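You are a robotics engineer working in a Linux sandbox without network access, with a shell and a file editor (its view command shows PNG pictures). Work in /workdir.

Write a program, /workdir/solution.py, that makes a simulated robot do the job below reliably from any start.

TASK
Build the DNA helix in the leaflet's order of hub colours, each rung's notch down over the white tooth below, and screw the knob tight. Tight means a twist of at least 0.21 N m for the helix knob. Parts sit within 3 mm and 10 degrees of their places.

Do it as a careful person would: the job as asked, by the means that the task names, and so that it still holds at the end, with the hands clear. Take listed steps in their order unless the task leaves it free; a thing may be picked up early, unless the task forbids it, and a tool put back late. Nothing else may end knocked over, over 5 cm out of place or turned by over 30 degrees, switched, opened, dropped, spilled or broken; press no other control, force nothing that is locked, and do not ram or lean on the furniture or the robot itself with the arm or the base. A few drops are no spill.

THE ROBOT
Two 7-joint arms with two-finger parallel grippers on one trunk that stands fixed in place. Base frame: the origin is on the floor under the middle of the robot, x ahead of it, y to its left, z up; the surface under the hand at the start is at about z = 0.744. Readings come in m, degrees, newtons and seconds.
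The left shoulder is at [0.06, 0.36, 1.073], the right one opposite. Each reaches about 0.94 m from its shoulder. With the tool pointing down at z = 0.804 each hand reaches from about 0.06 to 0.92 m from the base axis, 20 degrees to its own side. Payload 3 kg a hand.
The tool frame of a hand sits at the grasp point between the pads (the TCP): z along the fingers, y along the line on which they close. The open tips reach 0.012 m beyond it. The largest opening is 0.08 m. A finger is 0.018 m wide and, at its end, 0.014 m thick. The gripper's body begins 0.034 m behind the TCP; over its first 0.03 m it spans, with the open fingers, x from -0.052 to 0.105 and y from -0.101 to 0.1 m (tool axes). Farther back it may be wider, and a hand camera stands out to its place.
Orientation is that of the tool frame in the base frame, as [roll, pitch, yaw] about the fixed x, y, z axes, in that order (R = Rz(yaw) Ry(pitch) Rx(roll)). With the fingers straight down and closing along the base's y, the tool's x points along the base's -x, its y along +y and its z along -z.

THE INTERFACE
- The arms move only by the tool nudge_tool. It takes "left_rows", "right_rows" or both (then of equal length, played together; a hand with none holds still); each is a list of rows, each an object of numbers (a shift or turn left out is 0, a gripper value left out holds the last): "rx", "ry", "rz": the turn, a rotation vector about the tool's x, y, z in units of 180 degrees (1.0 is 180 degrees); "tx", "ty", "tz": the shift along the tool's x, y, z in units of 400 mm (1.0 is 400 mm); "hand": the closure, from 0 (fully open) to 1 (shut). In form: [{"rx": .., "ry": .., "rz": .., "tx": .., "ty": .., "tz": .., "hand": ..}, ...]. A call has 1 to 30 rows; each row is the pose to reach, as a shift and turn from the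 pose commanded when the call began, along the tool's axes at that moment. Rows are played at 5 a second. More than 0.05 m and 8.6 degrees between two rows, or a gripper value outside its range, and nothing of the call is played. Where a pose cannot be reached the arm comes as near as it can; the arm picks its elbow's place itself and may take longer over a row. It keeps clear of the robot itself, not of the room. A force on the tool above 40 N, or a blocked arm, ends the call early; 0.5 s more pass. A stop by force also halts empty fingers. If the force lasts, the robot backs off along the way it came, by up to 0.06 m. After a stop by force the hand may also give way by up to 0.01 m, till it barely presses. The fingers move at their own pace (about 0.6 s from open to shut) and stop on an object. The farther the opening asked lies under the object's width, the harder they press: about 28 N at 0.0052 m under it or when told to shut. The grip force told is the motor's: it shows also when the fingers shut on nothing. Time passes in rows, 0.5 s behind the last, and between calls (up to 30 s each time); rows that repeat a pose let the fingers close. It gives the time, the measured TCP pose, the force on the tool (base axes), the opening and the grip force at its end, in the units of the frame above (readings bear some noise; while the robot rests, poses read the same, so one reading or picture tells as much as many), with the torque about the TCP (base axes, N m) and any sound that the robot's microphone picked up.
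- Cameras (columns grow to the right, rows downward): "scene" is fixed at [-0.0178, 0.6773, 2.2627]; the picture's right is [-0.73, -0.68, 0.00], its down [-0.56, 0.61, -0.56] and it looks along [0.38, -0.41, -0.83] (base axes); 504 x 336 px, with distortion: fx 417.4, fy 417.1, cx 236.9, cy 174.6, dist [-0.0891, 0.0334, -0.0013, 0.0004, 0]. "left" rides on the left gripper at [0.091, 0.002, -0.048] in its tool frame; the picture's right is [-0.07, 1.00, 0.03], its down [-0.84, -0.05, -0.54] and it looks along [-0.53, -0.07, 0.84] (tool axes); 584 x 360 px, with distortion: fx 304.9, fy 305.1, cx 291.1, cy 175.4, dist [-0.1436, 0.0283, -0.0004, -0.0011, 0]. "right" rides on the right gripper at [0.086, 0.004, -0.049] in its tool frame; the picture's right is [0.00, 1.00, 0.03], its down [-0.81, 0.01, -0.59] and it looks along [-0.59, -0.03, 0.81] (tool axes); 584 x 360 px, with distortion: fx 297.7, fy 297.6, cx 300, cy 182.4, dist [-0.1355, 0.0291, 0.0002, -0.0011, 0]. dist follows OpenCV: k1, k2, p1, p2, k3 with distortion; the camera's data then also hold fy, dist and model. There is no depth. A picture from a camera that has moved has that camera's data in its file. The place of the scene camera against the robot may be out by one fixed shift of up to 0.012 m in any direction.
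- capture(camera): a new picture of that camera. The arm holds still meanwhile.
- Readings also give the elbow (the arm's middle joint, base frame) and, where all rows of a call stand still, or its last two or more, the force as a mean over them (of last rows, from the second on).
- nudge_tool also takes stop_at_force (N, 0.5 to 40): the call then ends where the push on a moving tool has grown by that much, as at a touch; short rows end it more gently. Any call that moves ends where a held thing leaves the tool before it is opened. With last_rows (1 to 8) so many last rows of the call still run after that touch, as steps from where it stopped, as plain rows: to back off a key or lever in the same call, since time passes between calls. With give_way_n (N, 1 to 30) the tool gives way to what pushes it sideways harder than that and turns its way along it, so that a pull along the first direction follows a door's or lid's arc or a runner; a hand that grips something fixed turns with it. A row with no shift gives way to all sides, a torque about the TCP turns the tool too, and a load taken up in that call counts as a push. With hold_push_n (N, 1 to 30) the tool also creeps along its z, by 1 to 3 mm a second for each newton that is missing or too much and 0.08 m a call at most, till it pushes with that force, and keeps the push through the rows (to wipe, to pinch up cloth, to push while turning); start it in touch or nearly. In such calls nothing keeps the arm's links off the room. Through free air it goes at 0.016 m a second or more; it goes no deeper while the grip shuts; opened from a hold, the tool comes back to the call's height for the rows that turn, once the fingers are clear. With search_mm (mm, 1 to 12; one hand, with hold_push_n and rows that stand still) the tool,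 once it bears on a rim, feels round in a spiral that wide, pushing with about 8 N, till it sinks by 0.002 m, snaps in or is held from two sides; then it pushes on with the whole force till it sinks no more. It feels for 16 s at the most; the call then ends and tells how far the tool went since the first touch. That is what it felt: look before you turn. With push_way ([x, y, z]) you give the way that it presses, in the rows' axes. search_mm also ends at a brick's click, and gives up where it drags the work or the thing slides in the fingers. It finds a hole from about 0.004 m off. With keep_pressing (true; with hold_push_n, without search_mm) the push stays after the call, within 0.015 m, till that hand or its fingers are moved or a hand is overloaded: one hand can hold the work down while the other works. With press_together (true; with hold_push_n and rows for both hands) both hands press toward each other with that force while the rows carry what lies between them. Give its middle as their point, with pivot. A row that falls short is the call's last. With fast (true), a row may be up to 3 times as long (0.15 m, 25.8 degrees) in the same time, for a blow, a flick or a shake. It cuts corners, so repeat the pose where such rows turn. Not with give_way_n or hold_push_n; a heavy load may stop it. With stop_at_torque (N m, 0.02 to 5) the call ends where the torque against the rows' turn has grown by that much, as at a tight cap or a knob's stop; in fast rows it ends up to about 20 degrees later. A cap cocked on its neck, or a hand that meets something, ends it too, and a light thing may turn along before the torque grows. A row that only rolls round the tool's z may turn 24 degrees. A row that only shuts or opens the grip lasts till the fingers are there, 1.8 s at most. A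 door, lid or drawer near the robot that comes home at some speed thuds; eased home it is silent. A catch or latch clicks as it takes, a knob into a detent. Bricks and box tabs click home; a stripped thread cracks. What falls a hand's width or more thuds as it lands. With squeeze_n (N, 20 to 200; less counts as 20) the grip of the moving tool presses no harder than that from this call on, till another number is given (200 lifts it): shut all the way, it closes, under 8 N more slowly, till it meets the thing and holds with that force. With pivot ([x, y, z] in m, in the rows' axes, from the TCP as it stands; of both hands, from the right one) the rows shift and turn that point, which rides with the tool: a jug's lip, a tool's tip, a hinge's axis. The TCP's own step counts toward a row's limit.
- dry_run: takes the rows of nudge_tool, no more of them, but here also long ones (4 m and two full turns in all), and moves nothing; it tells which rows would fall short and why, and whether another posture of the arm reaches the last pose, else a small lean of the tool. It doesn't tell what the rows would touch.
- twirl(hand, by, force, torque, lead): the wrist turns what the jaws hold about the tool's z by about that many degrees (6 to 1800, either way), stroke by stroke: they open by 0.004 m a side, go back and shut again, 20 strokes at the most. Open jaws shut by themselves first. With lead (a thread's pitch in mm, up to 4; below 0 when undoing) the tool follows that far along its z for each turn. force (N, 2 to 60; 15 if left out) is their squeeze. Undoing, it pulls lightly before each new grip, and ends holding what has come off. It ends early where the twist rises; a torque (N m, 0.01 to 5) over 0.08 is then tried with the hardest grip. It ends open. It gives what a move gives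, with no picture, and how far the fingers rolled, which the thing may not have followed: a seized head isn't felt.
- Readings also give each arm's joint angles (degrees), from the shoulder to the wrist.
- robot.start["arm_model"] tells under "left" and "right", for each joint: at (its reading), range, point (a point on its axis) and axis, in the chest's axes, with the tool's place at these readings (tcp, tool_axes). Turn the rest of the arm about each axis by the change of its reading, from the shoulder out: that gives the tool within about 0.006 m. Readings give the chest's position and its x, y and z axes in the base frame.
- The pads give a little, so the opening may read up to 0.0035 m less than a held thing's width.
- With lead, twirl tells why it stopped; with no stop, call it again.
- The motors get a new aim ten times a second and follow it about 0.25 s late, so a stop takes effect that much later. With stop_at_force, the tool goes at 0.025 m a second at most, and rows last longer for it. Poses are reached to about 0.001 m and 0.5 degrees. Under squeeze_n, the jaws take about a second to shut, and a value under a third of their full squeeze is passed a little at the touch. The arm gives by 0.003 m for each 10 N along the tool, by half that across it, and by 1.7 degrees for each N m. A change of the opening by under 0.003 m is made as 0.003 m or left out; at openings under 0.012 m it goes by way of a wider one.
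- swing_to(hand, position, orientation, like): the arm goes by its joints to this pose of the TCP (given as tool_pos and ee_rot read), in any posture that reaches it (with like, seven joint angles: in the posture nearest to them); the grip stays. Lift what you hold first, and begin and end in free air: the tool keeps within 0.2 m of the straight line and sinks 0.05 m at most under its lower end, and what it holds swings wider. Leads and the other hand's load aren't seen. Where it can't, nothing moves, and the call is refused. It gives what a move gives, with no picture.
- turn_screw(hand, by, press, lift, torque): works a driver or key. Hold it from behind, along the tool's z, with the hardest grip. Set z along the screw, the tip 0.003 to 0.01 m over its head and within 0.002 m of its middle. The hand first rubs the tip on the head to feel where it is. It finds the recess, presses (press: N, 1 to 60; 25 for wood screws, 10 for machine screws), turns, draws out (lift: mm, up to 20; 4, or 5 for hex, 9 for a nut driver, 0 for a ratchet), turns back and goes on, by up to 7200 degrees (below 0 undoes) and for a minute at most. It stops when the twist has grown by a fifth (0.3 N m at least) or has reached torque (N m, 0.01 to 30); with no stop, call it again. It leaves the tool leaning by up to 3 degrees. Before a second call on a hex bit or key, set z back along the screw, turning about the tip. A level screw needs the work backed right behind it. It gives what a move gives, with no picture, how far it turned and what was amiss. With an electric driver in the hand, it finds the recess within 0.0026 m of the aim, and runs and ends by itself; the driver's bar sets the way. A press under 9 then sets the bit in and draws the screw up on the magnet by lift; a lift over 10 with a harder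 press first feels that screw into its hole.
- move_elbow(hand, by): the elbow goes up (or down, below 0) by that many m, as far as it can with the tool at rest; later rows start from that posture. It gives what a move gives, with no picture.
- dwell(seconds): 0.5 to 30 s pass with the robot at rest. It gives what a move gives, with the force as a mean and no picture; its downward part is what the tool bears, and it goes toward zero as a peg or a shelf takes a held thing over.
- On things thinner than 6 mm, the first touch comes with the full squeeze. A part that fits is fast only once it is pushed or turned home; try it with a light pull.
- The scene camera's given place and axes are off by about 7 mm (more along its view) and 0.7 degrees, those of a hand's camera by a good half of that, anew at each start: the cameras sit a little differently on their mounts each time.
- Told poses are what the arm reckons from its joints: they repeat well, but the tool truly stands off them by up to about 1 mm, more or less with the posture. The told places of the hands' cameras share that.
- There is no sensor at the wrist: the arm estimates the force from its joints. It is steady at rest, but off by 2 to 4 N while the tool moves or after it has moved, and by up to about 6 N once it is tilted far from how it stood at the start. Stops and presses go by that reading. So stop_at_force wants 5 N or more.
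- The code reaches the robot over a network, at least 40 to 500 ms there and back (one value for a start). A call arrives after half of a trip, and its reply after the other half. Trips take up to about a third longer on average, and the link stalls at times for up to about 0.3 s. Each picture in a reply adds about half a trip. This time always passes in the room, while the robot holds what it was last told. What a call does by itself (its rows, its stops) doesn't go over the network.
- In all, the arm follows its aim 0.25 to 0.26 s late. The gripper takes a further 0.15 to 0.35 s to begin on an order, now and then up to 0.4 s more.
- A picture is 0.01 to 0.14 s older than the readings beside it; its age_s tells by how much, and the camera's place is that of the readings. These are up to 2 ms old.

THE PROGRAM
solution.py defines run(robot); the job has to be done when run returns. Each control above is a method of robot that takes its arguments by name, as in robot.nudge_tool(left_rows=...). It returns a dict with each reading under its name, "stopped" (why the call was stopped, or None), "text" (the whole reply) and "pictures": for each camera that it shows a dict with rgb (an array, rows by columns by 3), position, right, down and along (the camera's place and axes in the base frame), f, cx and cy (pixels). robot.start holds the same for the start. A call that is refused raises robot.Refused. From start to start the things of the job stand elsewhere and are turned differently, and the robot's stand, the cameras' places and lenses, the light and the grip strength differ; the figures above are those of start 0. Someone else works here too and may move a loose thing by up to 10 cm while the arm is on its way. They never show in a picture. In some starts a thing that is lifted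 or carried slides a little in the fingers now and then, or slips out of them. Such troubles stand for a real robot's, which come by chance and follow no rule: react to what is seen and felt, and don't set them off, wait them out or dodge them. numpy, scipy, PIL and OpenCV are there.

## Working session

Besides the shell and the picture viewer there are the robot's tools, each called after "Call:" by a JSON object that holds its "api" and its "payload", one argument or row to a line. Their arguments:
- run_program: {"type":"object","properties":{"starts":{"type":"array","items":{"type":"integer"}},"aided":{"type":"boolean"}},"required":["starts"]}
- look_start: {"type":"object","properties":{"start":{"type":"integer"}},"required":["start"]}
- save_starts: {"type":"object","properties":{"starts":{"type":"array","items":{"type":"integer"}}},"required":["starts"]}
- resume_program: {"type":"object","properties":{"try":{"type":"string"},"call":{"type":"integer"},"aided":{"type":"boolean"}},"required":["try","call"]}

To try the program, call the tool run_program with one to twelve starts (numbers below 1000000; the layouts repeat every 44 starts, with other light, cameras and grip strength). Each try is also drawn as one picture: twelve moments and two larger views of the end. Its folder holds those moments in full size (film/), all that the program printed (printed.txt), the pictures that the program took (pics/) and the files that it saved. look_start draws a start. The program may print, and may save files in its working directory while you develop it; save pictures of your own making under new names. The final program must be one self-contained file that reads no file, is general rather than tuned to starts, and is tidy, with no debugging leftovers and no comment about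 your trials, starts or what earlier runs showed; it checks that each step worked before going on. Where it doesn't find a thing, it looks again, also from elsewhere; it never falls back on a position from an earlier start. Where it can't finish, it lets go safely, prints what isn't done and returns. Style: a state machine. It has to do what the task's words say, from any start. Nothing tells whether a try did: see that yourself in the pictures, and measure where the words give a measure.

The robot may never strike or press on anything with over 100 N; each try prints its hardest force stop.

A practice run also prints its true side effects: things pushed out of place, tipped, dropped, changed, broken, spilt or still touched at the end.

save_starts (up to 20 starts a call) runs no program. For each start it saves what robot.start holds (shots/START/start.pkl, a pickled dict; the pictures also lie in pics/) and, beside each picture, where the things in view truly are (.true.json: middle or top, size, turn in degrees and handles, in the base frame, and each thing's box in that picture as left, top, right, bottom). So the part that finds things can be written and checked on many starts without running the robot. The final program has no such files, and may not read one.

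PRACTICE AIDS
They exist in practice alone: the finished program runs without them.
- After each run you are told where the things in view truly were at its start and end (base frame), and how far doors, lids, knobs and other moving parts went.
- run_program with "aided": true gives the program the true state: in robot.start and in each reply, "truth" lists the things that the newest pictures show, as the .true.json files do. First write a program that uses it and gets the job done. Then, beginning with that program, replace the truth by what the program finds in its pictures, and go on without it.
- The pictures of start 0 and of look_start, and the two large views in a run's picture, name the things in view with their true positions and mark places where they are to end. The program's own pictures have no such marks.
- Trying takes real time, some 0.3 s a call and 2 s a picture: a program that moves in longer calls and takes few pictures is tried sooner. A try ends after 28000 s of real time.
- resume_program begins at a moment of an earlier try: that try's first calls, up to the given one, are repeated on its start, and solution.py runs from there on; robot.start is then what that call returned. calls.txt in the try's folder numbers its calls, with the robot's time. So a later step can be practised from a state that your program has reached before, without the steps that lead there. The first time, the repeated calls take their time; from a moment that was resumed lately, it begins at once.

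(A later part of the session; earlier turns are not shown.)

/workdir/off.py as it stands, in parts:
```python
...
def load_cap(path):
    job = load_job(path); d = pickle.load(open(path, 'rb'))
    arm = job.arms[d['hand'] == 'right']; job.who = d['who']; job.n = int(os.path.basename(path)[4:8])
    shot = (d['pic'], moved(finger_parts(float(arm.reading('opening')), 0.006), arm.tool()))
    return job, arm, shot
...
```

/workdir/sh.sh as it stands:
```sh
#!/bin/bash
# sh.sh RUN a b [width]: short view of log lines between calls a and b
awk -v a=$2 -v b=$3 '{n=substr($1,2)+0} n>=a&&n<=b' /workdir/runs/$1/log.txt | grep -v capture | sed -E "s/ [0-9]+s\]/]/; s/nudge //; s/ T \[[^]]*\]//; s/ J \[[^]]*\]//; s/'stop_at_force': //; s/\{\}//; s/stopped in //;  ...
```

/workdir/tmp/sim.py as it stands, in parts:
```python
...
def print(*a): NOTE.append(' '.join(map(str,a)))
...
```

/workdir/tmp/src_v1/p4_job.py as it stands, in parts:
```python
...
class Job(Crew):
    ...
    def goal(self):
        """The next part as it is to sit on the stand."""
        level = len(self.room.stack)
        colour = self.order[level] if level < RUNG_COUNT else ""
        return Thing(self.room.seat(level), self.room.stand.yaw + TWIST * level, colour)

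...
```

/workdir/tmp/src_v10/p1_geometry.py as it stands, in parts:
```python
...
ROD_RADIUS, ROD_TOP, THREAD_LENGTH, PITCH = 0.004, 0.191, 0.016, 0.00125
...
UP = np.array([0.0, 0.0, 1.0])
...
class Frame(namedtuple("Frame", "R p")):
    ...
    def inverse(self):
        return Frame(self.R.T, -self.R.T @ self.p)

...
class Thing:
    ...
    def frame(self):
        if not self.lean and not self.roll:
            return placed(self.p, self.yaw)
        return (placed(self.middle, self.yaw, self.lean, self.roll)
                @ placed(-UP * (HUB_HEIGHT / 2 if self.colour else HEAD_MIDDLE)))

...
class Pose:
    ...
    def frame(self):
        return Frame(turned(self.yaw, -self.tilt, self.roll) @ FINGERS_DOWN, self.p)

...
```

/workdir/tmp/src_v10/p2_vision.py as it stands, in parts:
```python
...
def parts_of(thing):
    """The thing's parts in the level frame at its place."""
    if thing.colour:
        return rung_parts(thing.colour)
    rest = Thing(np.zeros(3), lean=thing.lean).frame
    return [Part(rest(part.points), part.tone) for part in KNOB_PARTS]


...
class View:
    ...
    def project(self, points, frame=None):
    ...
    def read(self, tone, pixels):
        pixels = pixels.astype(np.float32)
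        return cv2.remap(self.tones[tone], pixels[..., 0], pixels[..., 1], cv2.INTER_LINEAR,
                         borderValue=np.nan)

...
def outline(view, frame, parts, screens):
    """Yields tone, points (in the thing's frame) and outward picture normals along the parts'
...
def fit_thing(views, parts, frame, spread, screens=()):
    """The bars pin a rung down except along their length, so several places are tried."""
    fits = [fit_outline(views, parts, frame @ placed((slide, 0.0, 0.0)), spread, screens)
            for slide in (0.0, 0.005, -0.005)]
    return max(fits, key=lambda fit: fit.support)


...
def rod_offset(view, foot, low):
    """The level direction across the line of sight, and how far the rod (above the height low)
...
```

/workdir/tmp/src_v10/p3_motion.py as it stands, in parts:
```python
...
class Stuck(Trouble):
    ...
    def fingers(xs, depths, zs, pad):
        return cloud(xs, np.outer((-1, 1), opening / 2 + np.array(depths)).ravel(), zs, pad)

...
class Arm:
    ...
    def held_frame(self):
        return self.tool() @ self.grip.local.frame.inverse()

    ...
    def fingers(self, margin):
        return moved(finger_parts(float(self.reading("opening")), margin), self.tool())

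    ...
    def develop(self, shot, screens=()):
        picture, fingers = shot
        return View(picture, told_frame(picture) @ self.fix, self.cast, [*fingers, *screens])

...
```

```bash
cd /workdir && grep -n "def fit_threaded" -A48 src/p2_vision.py; grep -n "def feel_to" -A40 src/p3_motion.py; grep -n "THREADING" src/p3_motion.py
```

```text
358:def fit_threaded(views, rung, foot):
359-    """The fit of a rung on the rod, which may be down at its place or up on the tooth."""
360-    rod = moved([drum(ROD_RADIUS, rung.p[2] - foot[2] + HUB_HEIGHT, ROD_TOP)], placed(foot))
361-    fits = [fit_outline(views, parts_of(rung), placed(rung.p + UP * lift, rung.yaw),
362-                        (0.0004, 0.0004, 0.003, 1.5, 1.5, 3.0), rod) for lift in (0.0, 0.0035)]
363-    return max(fits, key=lambda fit: fit.support)
364-
365-
366-def find_threaded(views, goal, foot):
367-    """The rung of the goal's colour that is on the rod at about its height, however turned."""
368-    bars = bar_match(views, goal.p + UP * BAR_HIGH, goal.colour)
369-    top = goal.p + UP * HUB_HEIGHT + 0.011 * heading(YAWS)[None]
370-    hub = mean_seen(np.ravel([view.paint(goal.colour, top) for view in views]))
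371-    fit = fit_threaded(views, replace(goal, yaw=YAWS[np.argmax(bars)]), foot)
372-    if bars.max() > 0.45 and hub > 0.5 and fit.support > 0.3:
373-        return upright(fit.frame, goal.colour)
374-    return None
375-
376-
377-def best_fitting(views, parts, hints, support):
378-    """Of the hints (score, place), the places where this round thing fits, the best first."""
379-    fits = [(score, fit_outline(views, parts, placed(place), flat_spread(0.005, 0.0),
380-                                reaches=LONG_REACHES)) for score, place in hints[:15]]
381-    fits.sort(key=lambda item: -item[0] * item[1].support ** 2)
382-    return [fit.frame.p for _, fit in fits if fit.support > support]
383-
384-
385-def find_stands(views, middle, half_x, half_y, stack):
386-    """Places of the stand, the likeliest first. It is known by the near half of its dark rim,
387-    which the stack (parts in the stand's frame) does not hide."""
388-    grid = level_grid(middle, half_x, half_y, 0.004)
389-    rims = []
390-    for view, way in product(views, heading(np.arange(0.0, 360.0, 15.0))):
391-        inside, outside = (grid + UP * 0.6 * BASE_HEIGHT + way * (BASE_RADIUS + more)
392-                           for more in (-0.003, 0.011))
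393-        rim = np.tanh(view.sample("black", inside) - view.sample("black", outside))
394-        rim -= view.sample("vivid", inside) > 0.5
395-        rims.append(np.where((view.frame.p - inside) @ way > -0.03, rim, np.nan))
396-    score = cv2.GaussianBlur(mean_seen(rims, 16), (0, 0), 0.8)
397-    hints = [(score[index], grid[index]) for index in peaks(score, 0.4, 15)]
398-    return best_fitting(views, BASE_PARTS + stack, hints, 0.15)
399-
400-
401-def find_knobs(views, middle, half_x, half_y, support):
402-    """Places of the knob, a dark spot with light on most sides, the likeliest first."""
403-    grid, lift = level_grid(middle, half_x, half_y, 0.003), UP * 0.7 * KNOB_HEIGHT
404-    disc = cv2.getStructuringElement(cv2.MORPH_ELLIPSE, (9, 9))
405-    scores = []
406-    for view in views:
454:    def feel_to(self, goal, step=0.003, force=8.0):
455-        """Creeps to the goal. False if something is in the way. The force reading wanders, so
456-        a stop counts only if the hand gets no farther when it tries again."""
457-        for _ in range(6):
458-            before = self.aim.p
459-            if not self.play(self.aim.towards(goal, step, 1.5) + [goal], stop_at_force=force):
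460-                return True
461-            if np.linalg.norm(self.aim.p - before) < 0.002:
462-                break
463-            step = min(step, 0.001)
464-        return False
465-
466-    def spread(self, opening):
467-        """Sets the fingers to this opening; 0 grips. Returns what the opening then reads."""
468-        self.opening = opening
469-        self.play([self.aim], closure=1.0 - opening / OPEN)
470-        self.play([self.aim], closure=1.0 - opening / OPEN)
471-        return float(self.reading("opening"))
472-
473-    def holds(self):
474-        return self.held is not None and abs(self.reading("opening") - self.grip.width) < 0.0035
475-
476-    def held_frame(self):
477-        return self.tool() @ self.grip.local.frame.inverse()
478-
479-    def load(self):
480-        return None if self.held is None else self.grip.load(self.held)
481-
482-    # ---- seeing
483-    def facing(self, target, distance, yaw, tilt):
484-        """The pose from which the camera has the target a little short of its picture's middle."""
485-        axes = Pose(np.zeros(3), yaw, tilt).frame.R
486-        sight = axes @ self.mount.R @ unit(np.array([0.0, -0.05, 1.0]))
487-        return self.unwound(Pose(target - sight * distance - axes @ self.mount.p, yaw, tilt))
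488-
489-    def fingers(self, margin):
490-        return moved(finger_parts(float(self.reading("opening")), margin), self.tool())
491-
492-    def snap(self):
493-        """A picture, with the fingers' places in it."""
494-        self.play([self.aim])
226:THREADING_TILT = 27.0
227:THREADING_GRIPS = [Grip(pinch(-0.0312 * heading(yaw), yaw, THREADING_TILT), 0.026, 0.0114)
```

```bash
cd /workdir && ./sh.sh 042_start34 1020 1037 200 | grep -v move_ ; ./sh.sh 042_start34 455 520 200 | grep -E "thread|STATE|PRINT"; ls runs/042_start34 | grep -E "cap_10[2-6]"; cat tmp/m2.py | head -30
```

```text
[1020] fit sight_held d [1. 0. 1.] [ 0. -1.8 0. ] sup 0.78 101 | at [ 0.5889 -0.0673 0.934 ] 124.5 true [0.59,-0.068,0.943] yaw 124.0 tilt 1 z [0.933,0.953]
[1020] rod [ 0.7956 -0.6059 0. ] 0.2
[1021] r 1 [0.6096,-0.0974,0.949] [179.9,27.1,-55.6] F [-0.8,-1.0,-0.6] op 0.0115 
[1022] rod [-0.7972 -0.6037 0. ] 0.0
[1022] STATE thread level 8
[1023] r 3 [0.6109,-0.0984,0.9498] [-179.8,25.0,-55.6] F [-0.9,0.2,-0.7] op 0.0115 
[1024] r 14 {6.0} [0.61,-0.0978,0.9395] [-179.8,25.1,-55.6] F [-0.9,0.3,0.0] op 0.0115 STOP row 11 force on the tool changed by as much as was asked; the 
[1025] r 7 {6.0} [0.6109,-0.0985,0.9358] [179.8,25.5,-55.7] F [-1.4,2.6,3.8] op 0.0115 
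[1025] feel_in 33 True [0. 0.]
[1026] l 1 [0.6853,0.0664,1.0282] [179.8,42.1,49.2] F [-0.2,-0.9,-0.4] op 0.0283 
[1027] fit sight_held d [0.9 0. 3.5] [ 0. -1.5 0. ] sup 0.64 102 | at [ 0.59 -0.068 0.9233] 124.3 true [0.591,-0.07,0.932] yaw 124.0 tilt 4 z [0.918,0.946]
[1028] r 2 [0.6109,-0.0983,0.9362] [179.6,24.8,-55.8] F [-1.3,3.7,2.6] op 0.0115 
[1029] r 4 [0.6113,-0.0986,0.9306] [179.6,24.9,-55.8] F [-2.4,1.8,2.4] op 0.0115 
[1030] r 8 {6.0} [0.6112,-0.0981,0.9227] [179.7,24.9,-55.7] F [-4.2,3.2,4.8] op 0.0115 
[1030] feel_in 11 True [0. 0.]
[1031] r 5 {8.0} [0.6099,-0.0966,0.9138] [179.8,25.0,-55.5] F [-2.9,3.1,1.6] op 0.0115 STOP row 4 force on the tool changed by as much as was asked; the 
[1032] r 15 {8.0} [0.6099,-0.097,0.9142] [179.8,24.6,-55.7] F [-1.5,2.5,2.7] op 0.0115 STOP row 5 force on the tool changed by as much as was asked; the 
[1033] r 23 {6.0} [0.6101,-0.0971,0.9143] [179.9,24.8,-55.6] F [-1.3,3.6,0.5] op 0.0115 STOP row 4 force on the tool changed by as much as was asked; the 
[1034] r 1 [0.6109,-0.099,0.9142] [179.7,24.3,-55.6] F [-0.6,0.1,0.7] op 0.0255 
[1035] r 1 [0.6109,-0.0989,0.9143] [179.8,24.3,-55.6] F [-0.7,0.1,0.8] op 0.0255 
[1036] r 8 [0.6291,-0.1241,0.9828] [179.8,24.3,-55.6] F [-0.3,0.7,-1.0] op 0.0255 
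[1036] STATE check_rung level 8
[1037] r 18 [0.378,-0.4493,1.0631] [179.8,0.2,179.7] F [0.2,-0.5,-0.5] op 0.0255 
[458] threaded yellow 6 0.14 1103 (array([ 0. ,-0.3,-0.7]),array([1. ,0.5,1. ])) true [0.59,-0.068,0.799] yaw -99.0 tilt 0 z [0.79,0.809] goal yaw 8.0
[458] found_threaded None 0.15507288805157407
[458] PRINT CHECK_RUNG: the yellow rung is not to be seen on the rod
[458] STATE recover level 3
[461] STATE survey level 3
[475] STATE check_rung level 3
[500] threaded yellow 6 0.14 1098 (array([ 0.1,-0.2,-0.4]),array([0.6,0.6,0.9])) true [0.59,-0.068,0.799] yaw -99.0 tilt 0 z [0.79,0.809] goal yaw 8.0
[500] found_threaded None 0.15620094509860188
[500] STATE fetch level 3
cap_1020_align_left.pkl
cap_1022_align_right.pkl
cap_1027_thread_left.pkl
cap_1046_check_rung_left.pkl
cap_1049_check_rung_left.pkl
cap_1052_check_rung_left.pkl
cap_1059_check_rung_right.pkl
cap_1063_check_rung_right.pkl
cap_1067_check_rung_right.pkl
exec(open('/workdir/off.py').read())
# m2.py RUN x y z half names...
run=sys.argv[1]; p=np.array(list(map(float,sys.argv[2:5]))); h=int(sys.argv[5]); ims=[]
for n in sys.argv[6:]:
    path=glob.glob(f'/workdir/runs/{run}/pics/{n}_*.png')[0]
    pic=json.load(open(path[:-4]+'.json')); pic['rgb']=np.array(Image.open(path).convert('RGB'))
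    v=View(pic,told_frame(pic),np.ones(3)); x,y=v.project(p).astype(int)
    im=np.pad(pic['rgb'],((300,300),(300,300),(0,0)))[y+300-h:y+300+h,x+300-h:x+300+h][::-1,::-1]
    im=cv2.resize(im,(330,330),interpolation=cv2.INTER_CUBIC).copy(); cv2.putText(im,n,(3,18),0,.6,(255,255,0),2); ims.append(im)
while len(ims)%4: ims.append(ims[0]*0)
Image.fromarray(np.vstack([np.hstack(ims[i:i+4]) for i in range(0,len(ims),4)])).save('/workdir/tmp/v.png')
```

```bash
cd /workdir && cat > tmp/m4.py <<'EOF'
exec(open('/workdir/off.py').read())
# m4.py RUN x y z half capnums...
run=sys.argv[1]; p=np.array(list(map(float,sys.argv[2:5]))); h=int(sys.argv[5]); ims=[]
for n in sys.argv[6:]:
    job,arm,shot=load_cap(glob.glob(f'/workdir/runs/{run}/cap_{int(n):04d}_*.pkl')[0]); v=arm.develop(shot); pic=shot[0]
    x,y=v.project(p).astype(int)
    im=np.pad(pic['rgb'],((300,300),(300,300),(0,0)))[y+300-h:y+300+h,x+300-h:x+300+h][::-1,::-1]
    im=cv2.resize(im,(330,330),interpolation=cv2.INTER_CUBIC).copy(); cv2.putText(im,n,(3,18),0,.6,(255,255,0),2); ims.append(im)
while len(ims)%4: ims.append(ims[0]*0)
Image.fromarray(np.vstack([np.hstack(ims[i:i+4]) for i in range(0,len(ims),4)])).save('/workdir/tmp/v.png')
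EOF
ls runs/042_start34 | grep -E "cap_0(4[0-9]|5[0-9])" | tr '\n' ' '; python tmp/m4.py 042_start34 0.59 -0.068 0.87 100 407 437 443 458 1027 1046 1052 1067;  grep -E "PRINT|STATE|feel_in|threaded" runs/042_start34/log.txt | awk '{n=substr($1,2)+0} n>=500&&n<=700' | sed -E 's/ [0-9]+s\]/]/; s/  +/ /g; s/, /,/g' | cut -c1-200
```

```text
cap_0400_align_left.pkl cap_0402_align_right.pkl cap_0407_thread_left.pkl cap_0437_check_rung_left.pkl cap_0440_check_rung_left.pkl cap_0443_check_rung_left.pkl cap_0450_check_rung_right.pkl cap_0454_check_rung_right.pkl cap_0458_check_rung_right.pkl cap_0464_survey_left.pkl cap_0467_survey_left.pkl cap_0471_survey_right.pkl cap_0475_survey_right.pkl cap_0479_check_rung_left.pkl cap_0483_check_rung_left.pkl cap_0487_check_rung_left.pkl cap_0492_check_rung_right.pkl cap_0496_check_rung_right.pkl cap_0500_check_rung_right.pkl cap_0504_fetch_left.pkl cap_0508_fetch_left.pkl cap_0511_fetch_left.pkl cap_0515_fetch_left.pkl cap_0522_fetch_left.pkl cap_0538_fetch_left.pkl cap_0541_fetch_left.pkl cap_0544_fetch_left.pkl cap_0547_fetch_left.pkl cap_0555_fetch_right.pkl cap_0565_align_left.pkl cap_0567_align_right.pkl cap_0571_thread_left.pkl cap_0585_check_rung_left.pkl cap_0588_check_rung_left.pkl cap_0591_check_rung_left.pkl cap_0598_check_rung_right.pkl [500] threaded yellow 6 0.14 1098 (array([ 0.1,-0.2,-0.4]),array([0.6,0.6,0.9])) true [0.59,-0.068,0.799] yaw -99.0 tilt 0 z [0.79,0.809] goal yaw 8.0
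[500] found_threaded None 0.15620094509860188
[500] STATE fetch level 3
[533] STATE fetch level 3
[560] STATE align level 3
[567] STATE thread level 3
[569] feel_in 33 True [0. 0.]
[574] feel_in 11 True [0. 0.]
[580] STATE check_rung level 3
[606] threaded yellow 6 0.61 1108 (array([-0.1,-0.3,3.5]),array([-2. ,0.9,1.3])) true [0.59,-0.068,0.817] yaw -42.0 tilt 4 z [0.806,0.829] goal yaw -44.0
[606] found_threaded Thing(p=array([ 0.5894,-0.0684,0.8082]),yaw=np.float64(-42.73005860208582),colour='yellow',lean=0.0,roll=0.0) 0.7797154684618222
[606] STATE reseat level 3
[606] PRINT The yellow rung does not yet sit right.
[619] STATE check_rung level 3
[646] threaded yellow 6 0.6 1122 (array([-0.2,0.2,0.5]),array([-0.6,0.2,2.8])) true [0.59,-0.068,0.814] yaw -57.0 tilt 0 z [0.805,0.824] goal yaw -60.0
[646] found_threaded Thing(p=array([ 0.5899,-0.068 ,0.8052]),yaw=np.float64(-57.23737528799899),colour='yellow',lean=0.0,roll=0.0) 0.7998265651561337
[646] STATE fetch level 4
[668] STATE fetch level 4
[687] STATE align level 4
[694] STATE thread level 4
[696] feel_in 33 True [0. 0.]
```

View /workdir/tmp/v.png

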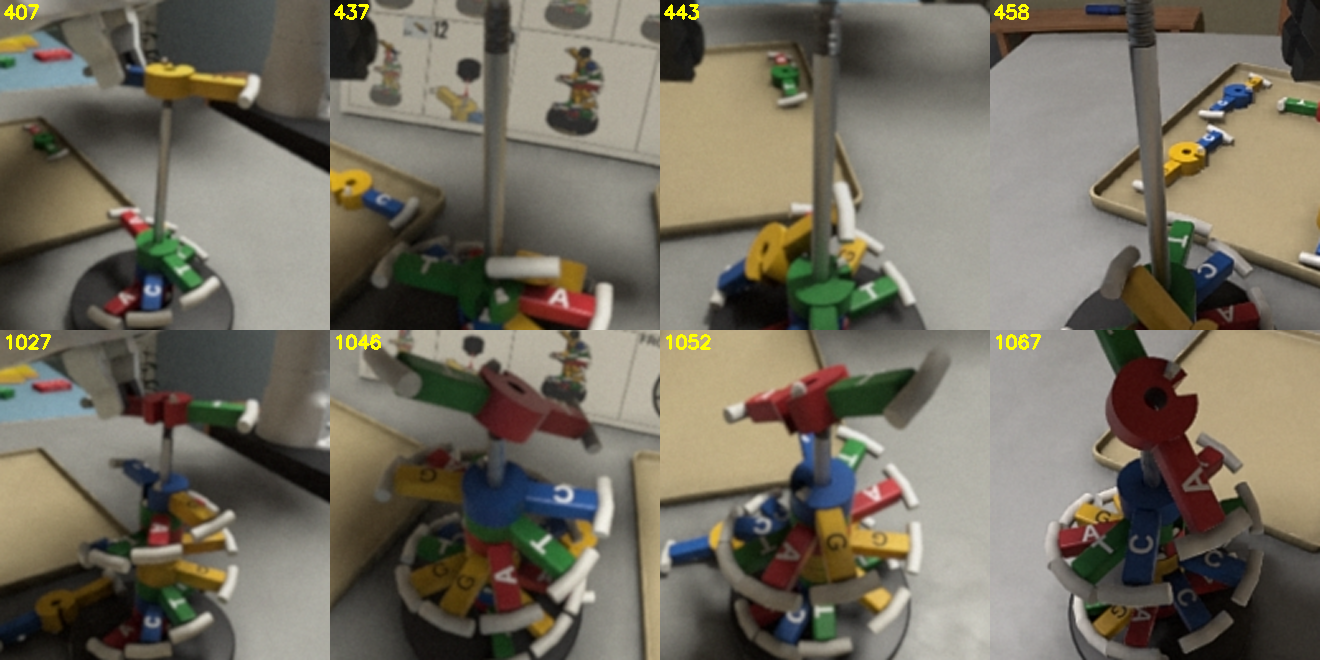

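```bash
cd /workdir && cat > tmp/g3.py <<'EOF'
import re,glob,os,sys,numpy as np
num=r'-?\d+\.?\d*(?:e-?\d+)?'
rows=[]
for run in sorted(os.listdir('/workdir/runs')):
    if run<'036' or not os.path.exists(f'/workdir/runs/{run}/log.txt'): continue
    L=open(f'/workdir/runs/{run}/log.txt').read().split('\n'); table=None; state=''; out=[]; a=None; stops=0
    for l in L:
        m=re.search(r'\] table \w+ ('+num+')',l)
        if m: table=float(m[1])
        m=re.search(r'STATE (\w+) level (\d+)',l)
        if m: state,level=m[1],int(m[2]); stops=0; fi=''
        if 'STOP' in l: stops+=1
        if 'feel_in 33' in l: fi=l.split('feel_in 33')[1]
        if 'fit sight_held' in l and table and level<10:
            v=[float(x) for x in re.findall(num,l.split(' d ')[1])]
            tilt=re.search(r'tilt (\d+)',l)
            if state=='align': a=v
            elif state=='thread' and a:
                dz=v[2]-a[2]; depth=1000*(table+.191-v[10])
                rows.append((run,int(l[1:].split()[0]),dz,v[4]-a[4],depth,stops,tilt and int(tilt[1]),fi))
                out.append('%.1f/%.1f%s'%(dz,depth,'*'*min(stops,3)))
    if out and run>'039': print(run[:3],run[9:],' '.join(out))
d=np.array([r[2] for r in rows]); print(len(d),np.histogram(d,[-5,-1,-.5,0,.5,1,1.5,2,2.5,3,9])[0])
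for r in rows:
    if r[2]>1.2: print(r[0],r[1],'dz %.1f dtilt %.1f depth %.1f'%r[2:5],r[5:])
EOF
python tmp/g3.py
```

```text
039 176 0.0/8.3 1.0/8.7 -0.2/6.4 -0.3/7.9 0.0/7.6 0.0/8.6 2.9/7.1 -0.2/7.6 0.0/9.1 -0.2/8.7
039 180 -0.4/7.6 -0.5/7.6 -0.2/8.3 0.4/7.5 0.0/7.2 0.0/8.2 3.1/6.7 0.1/8.0 -0.2/7.6 0.6/7.1
039 181 -0.9/6.4 0.7/6.9 -1.2/7.2 0.3/7.6 -0.7/7.7 0.2/7.1 -0.6/8.5 0.3/8.2 0.1/7.7 -0.3/5.7
039 186 -0.1/6.6 0.1/5.2 0.4/7.1 -0.2/6.8*** -2.3/8.6 0.3/7.2 -0.8/8.1* -0.8/6.0** 0.2/7.6*** 0.3/7.3
039 192 0.4/6.8 -0.9/6.5 -0.7/7.9 0.0/6.7 0.4/7.2 -0.2/7.7 1.3/3.6* 0.5/5.4 0.0/7.9 -0.5/7.0 3.0/-0.5*** -0.8/5.8
039 193 -0.2/8.8 0.4/7.9 0.4/8.4** -0.4/8.5 -0.6/8.4 -0.2/8.8 -0.5/7.8 0.9/7.4 -0.4/7.4 -0.6/8.5
039 194 0.0/6.8 -0.5/7.5 0.3/8.8 -0.2/8.9 0.1/7.9 0.2/7.3 0.3/7.1 0.4/8.6 0.0/8.4 -0.4/6.8
039 208 0.0/7.9 0.3/7.5 0.2/6.4 0.3/6.8 0.4/6.2 0.1/6.8 1.9/1.6 0.0/6.4 0.0/6.8 -0.1/6.7
039 30 0.2/7.4 2.7/5.4 0.3/8.3 -0.4/7.7 -0.0/6.7 0.2/7.2 1.8/7.5 0.2/6.1 0.0/8.4 -0.1/6.5*
039 34 0.1/7.1 0.3/7.9 1.0/6.7 0.8/6.4 2.3/5.0 0.3/7.6 -0.2/7.2 3.0/4.0 4.4/5.0* 3.5/6.4
039 38 0.1/6.8 -0.3/6.7 0.0/7.5 2.7/6.9 0.3/7.0 0.2/6.8 -0.2/7.7 0.0/7.6 -0.4/6.8 2.5/7.2
039 40 0.0/6.9 0.9/6.7 0.8/6.9 0.1/5.9 0.3/6.2 -0.4/6.5 0.6/6.6 1.4/6.4*** -0.2/6.9 -0.1/6.2
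042 194 0.2/6.3 0.7/6.9 0.1/8.2 0.2/7.6 -0.1/7.3 0.7/8.0 0.5/7.3 -0.1/8.9 0.0/8.7 0.1/7.2
042 34 -0.1/6.7 0.8/6.8 2.3/8.4 1.4/3.6* 2.2/4.5 2.4/4.5 0.4/8.6 -0.1/6.5 0.9/5.4 3.9/2.4* 2.5/1.4*
042 4401 0.2/8.5 0.4/7.1 0.2/6.3 0.1/9.6 -0.5/9.2 -0.1/9.7 -0.1/6.0* -0.5/6.4 -0.1/9.2 -0.2/10.3
042 4403 1.3/7.6 0.5/7.2 -0.2/7.3 0.2/7.2 0.1/6.8 0.7/6.9* -0.2/7.7 0.2/7.6 0.1/7.3 0.0/7.0 3.0/6.2
042 4449 3.1/6.8*** -1.2/7.9 -1.1/7.0 -0.2/6.6 0.9/6.7 1.6/8.4*** -0.5/7.2 0.2/6.6 -0.1/7.1 -0.6/7.3
042 4451 0.4/7.6 -0.1/6.9 -0.1/8.7 0.1/7.1 3.0/1.9* 0.2/6.7 -0.2/8.0 0.0/8.7 -0.3/7.0 0.4/7.3
042 4499 1.1/5.8* 0.2/8.0* 0.3/7.5 0.1/5.1 -0.3/6.8 0.3/6.9 2.1/5.5* -0.5/6.3 0.5/7.1 -0.4/6.1
042 4547 2.3/6.9 -0.3/7.9 -0.2/8.2 1.5/6.4 0.0/6.4 -2.5/9.4 -0.5/5.8* 1.7/6.8 0.0/6.9 0.4/7.9
042 4737 0.0/6.9 0.1/8.2 -0.1/7.4 -0.3/8.1 0.2/7.5 0.3/7.5 0.1/8.5 -0.4/7.6 0.1/8.4 0.2/7.4
042 4833 -0.7/7.7*** -1.3/7.0 0.2/6.0*** -0.2/7.0 -0.2/6.1** -0.2/6.2 -0.1/7.3*** 0.8/5.1* 0.0/6.5*** 0.0/8.6
224 [ 6 14 61 93 18  7  5  6  5  9]
039_start176 581 dz 2.9 dtilt -2.9 depth 7.1 (0, 0, ' True [0. 0.]')
039_start180 925 dz 3.1 dtilt -3.2 depth 6.7 (0, 0, ' True [0. 0.]')
039_start192 521 dz 1.3 dtilt 0.5 depth 3.6 (1, 1, ' True [0. 0.]')
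039_start192 824 dz 3.0 dtilt -4.1 depth -0.5 (9, 4, ' True [0. 1.]')
039_start208 490 dz 1.9 dtilt 2.3 depth 1.6 (0, 2, ' True [0. 0.]')
039_start30 227 dz 2.7 dtilt -0.6 depth 5.4 (0, 1, ' True [0. 0.]')
039_start30 574 dz 1.8 dtilt 2.1 depth 7.5 (0, 0, ' True [0. 0.]')
039_start34 490 dz 2.3 dtilt 0.4 depth 5.0 (0, 0, ' True [0. 0.]')
039_start34 778 dz 3.0 dtilt 3.4 depth 4.0 (0, 4, ' True [0. 0.]')
039_start34 871 dz 4.4 dtilt -3.8 depth 5.0 (1, 1, ' True [0. 0.]')
039_start34 917 dz 3.5 dtilt 4.8 depth 6.4 (0, 0, ' True [0. 0.]')
039_start38 535 dz 2.7 dtilt -2.3 depth 6.9 (0, 1, ' True [0. 0.]')
039_start38 1174 dz 2.5 dtilt -3.9 depth 7.2 (0, 1, ' True [0. 0.]')
039_start40 601 dz 1.4 dtilt 2.9 depth 6.4 (4, 3, ' True [1. 0.]')
042_start34 362 dz 2.3 dtilt 1.5 depth 8.4 (0, 3, ' True [0. 0.]')
042_start34 407 dz 1.4 dtilt -2.6 depth 3.6 (1, 3, ' True [0. 0.]')
042_start34 571 dz 2.2 dtilt -2.4 depth 4.5 (0, 4, ' True [0. 0.]')
042_start34 698 dz 2.4 dtilt 0.2 depth 4.5 (0, 2, ' True [0. 0.]')
042_start34 931 dz 3.9 dtilt -2.5 depth 2.4 (1, 7, ' True [0. 0.]')
042_start34 1027 dz 2.5 dtilt 0.3 depth 1.4 (1, 4, ' True [0. 0.]')
042_start4403 169 dz 1.3 dtilt 8.3 depth 7.6 (0, 7, ' True [0. 0.]')
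042_start4403 1223 dz 3.0 dtilt -2.8 depth 6.2 (0, 1, ' True [0. 0.]')
042_start4449 305 dz 3.1 dtilt 1.7 depth 6.8 (20, 0, ' True [ 2. -0.]')
042_start4449 598 dz 1.6 dtilt -0.1 depth 8.4 (4, 3, ' True [ 1. -0.]')
042_start4451 402 dz 3.0 dtilt 0.6 depth 1.9 (1, 0, ' True [0. 0.]')
042_start4499 545 dz 2.1 dtilt -1.2 depth 5.5 (1, 3, ' True [0. 0.]')
042_start4547 149 dz 2.3 dtilt -2.8 depth 6.9 (0, 1, ' True [0. 0.]')
042_start4547 321 dz 1.5 dtilt 2.3 depth 6.4 (0, 0, ' True [0. 0.]')
042_start4547 608 dz 1.7 dtilt 4.0 depth 6.8 (0, 1, ' True [0. 0.]')
```

```bash
cd /workdir && grep -n "def rod_offset" -A26 src/p2_vision.py; cat > tmp/g4.py <<'EOF'
exec(open('/workdir/off.py').read())
ims=[]
for spec in sys.argv[1:]:
    run,n=spec.split(':')
    job,arm,shot=load_cap(glob.glob(f'/workdir/runs/{run}/cap_{int(n):04d}_*.pkl')[0]); v=arm.develop(shot); pic=shot[0]
    pl=job.placer; exp=pl.held_frame(); room=job.room
    fit=fit_thing([v], parts_of(pl.held), exp,(0.004, 0.0002, 0.003, 0.3, 4.0, 0.3), pl.fingers(0.001))
    ac,off=rod_offset(arm.develop(shot,pl.fingers(0.001)), room.stand.p, job.goal.p[2]-room.table+0.006)
    c=v.project(room.stand.p+UP*(ROD_TOP-0.005)); S=5; hx,hy=65,50
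    x0,y0=int(c[0])-hx,int(c[1])-hy
    im=cv2.resize(np.ascontiguousarray(pic['rgb'][y0:y0+2*hy,x0:x0+2*hx]),None,fx=S,fy=S,interpolation=cv2.INTER_CUBIC)
    im=np.clip(255*(im/255.)**0.7,0,255).astype(np.uint8)
    def dot(q,col): cv2.circle(im,(int((q[0]-x0+.5)*S),int((q[1]-y0+.5)*S)),1,col,-1)
    for tone,pts,nn in outline(v,fit.frame,parts_of(pl.held),pl.fingers(.001)):
        for q in v.project(fit.frame(pts)): dot(q,(0,255,255))
    for s in (-1,1):
        for z in np.arange(0.1,ROD_TOP,0.004): dot(v.project(room.stand.p+UP*z+ac*((off or 0)+s*ROD_RADIUS)),(255,0,255))
    ims.append(im[::-1,::-1]); print(spec,off,(exp.inverse()@fit.frame).p*1000, fit.support)
while len(ims)%2: ims.append(ims[0]*0)
Image.fromarray(np.vstack([np.hstack(ims[i:i+2]) for i in range(0,len(ims),2)])).save('/workdir/tmp/v.png')
EOF
python tmp/g4.py 042_start34:924 042_start34:931 042_start34:400 042_start34:407
```

```text
475:def rod_offset(view, foot, low):
476-    """The level direction across the line of sight, and how far the rod (above the height low)
477-    stands off the foot in that direction: 0 if it is hidden, None if its edges are not there."""
478-    across = unit(np.cross(UP, foot - view.frame.p))
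479-    step = 0.0002
480-    shifts = np.arange(-0.012, 0.012, step)
481-    heights = np.linspace(max(low, ROD_TOP - 0.08), ROD_TOP - 0.003, 50)
482-    points = foot + shifts[:, None] * across + heights[:, None, None] * UP
483-    pixel = gap(foot, view.frame.p) / view.focal[0]
484-    edge = np.linalg.norm(view.sample("any", points + across * pixel / 2)
485-                          - view.sample("any", points - across * pixel / 2), axis=2)
486-    rows = np.isfinite(edge).all(axis=1)
487-    if rows.sum() < 8:
488-        return across, 0.0
489-    profile = np.tanh(edge[rows] / 0.3).mean(axis=0)
490-    radius = round(ROD_RADIUS / step)
491-    beyond = np.maximum(np.roll(profile, radius + 12), np.roll(profile, -radius - 12))
492-    score = np.sqrt(np.roll(profile, radius) * np.roll(profile, -radius)) - beyond / 2
493-    score *= np.maximum(1.0 - (shifts / 0.006) ** 2, 0.0)
494-    offset = shifts[np.argmax(score)]
495-    return across, offset if score.max() > 0.22 and abs(offset) < 0.0025 else None
496-
497-
498-def fit_mounts(sightings):
499-    """From (camera number, view, rung) for many views: how each of the two cameras truly sits
500-    against the place that its views assume. None if the views are too few or disagree."""
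501-    hubs, rows = [], []
042_start34:924 0.0010000000000000338 [ 1.7976 -0.0021  0.5066] 0.71
042_start34:931 0.0008000000000000333 [-5.1911  0.0059  4.3597] 0.5222222222222223
042_start34:400 0.00020000000000003175 [-2.4077 -0.0022  1.1773] 0.8085106382978723
042_start34:407 3.122502256758253e-17 [-2.2924 -0.0001  2.5621] 0.6263736263736264
```

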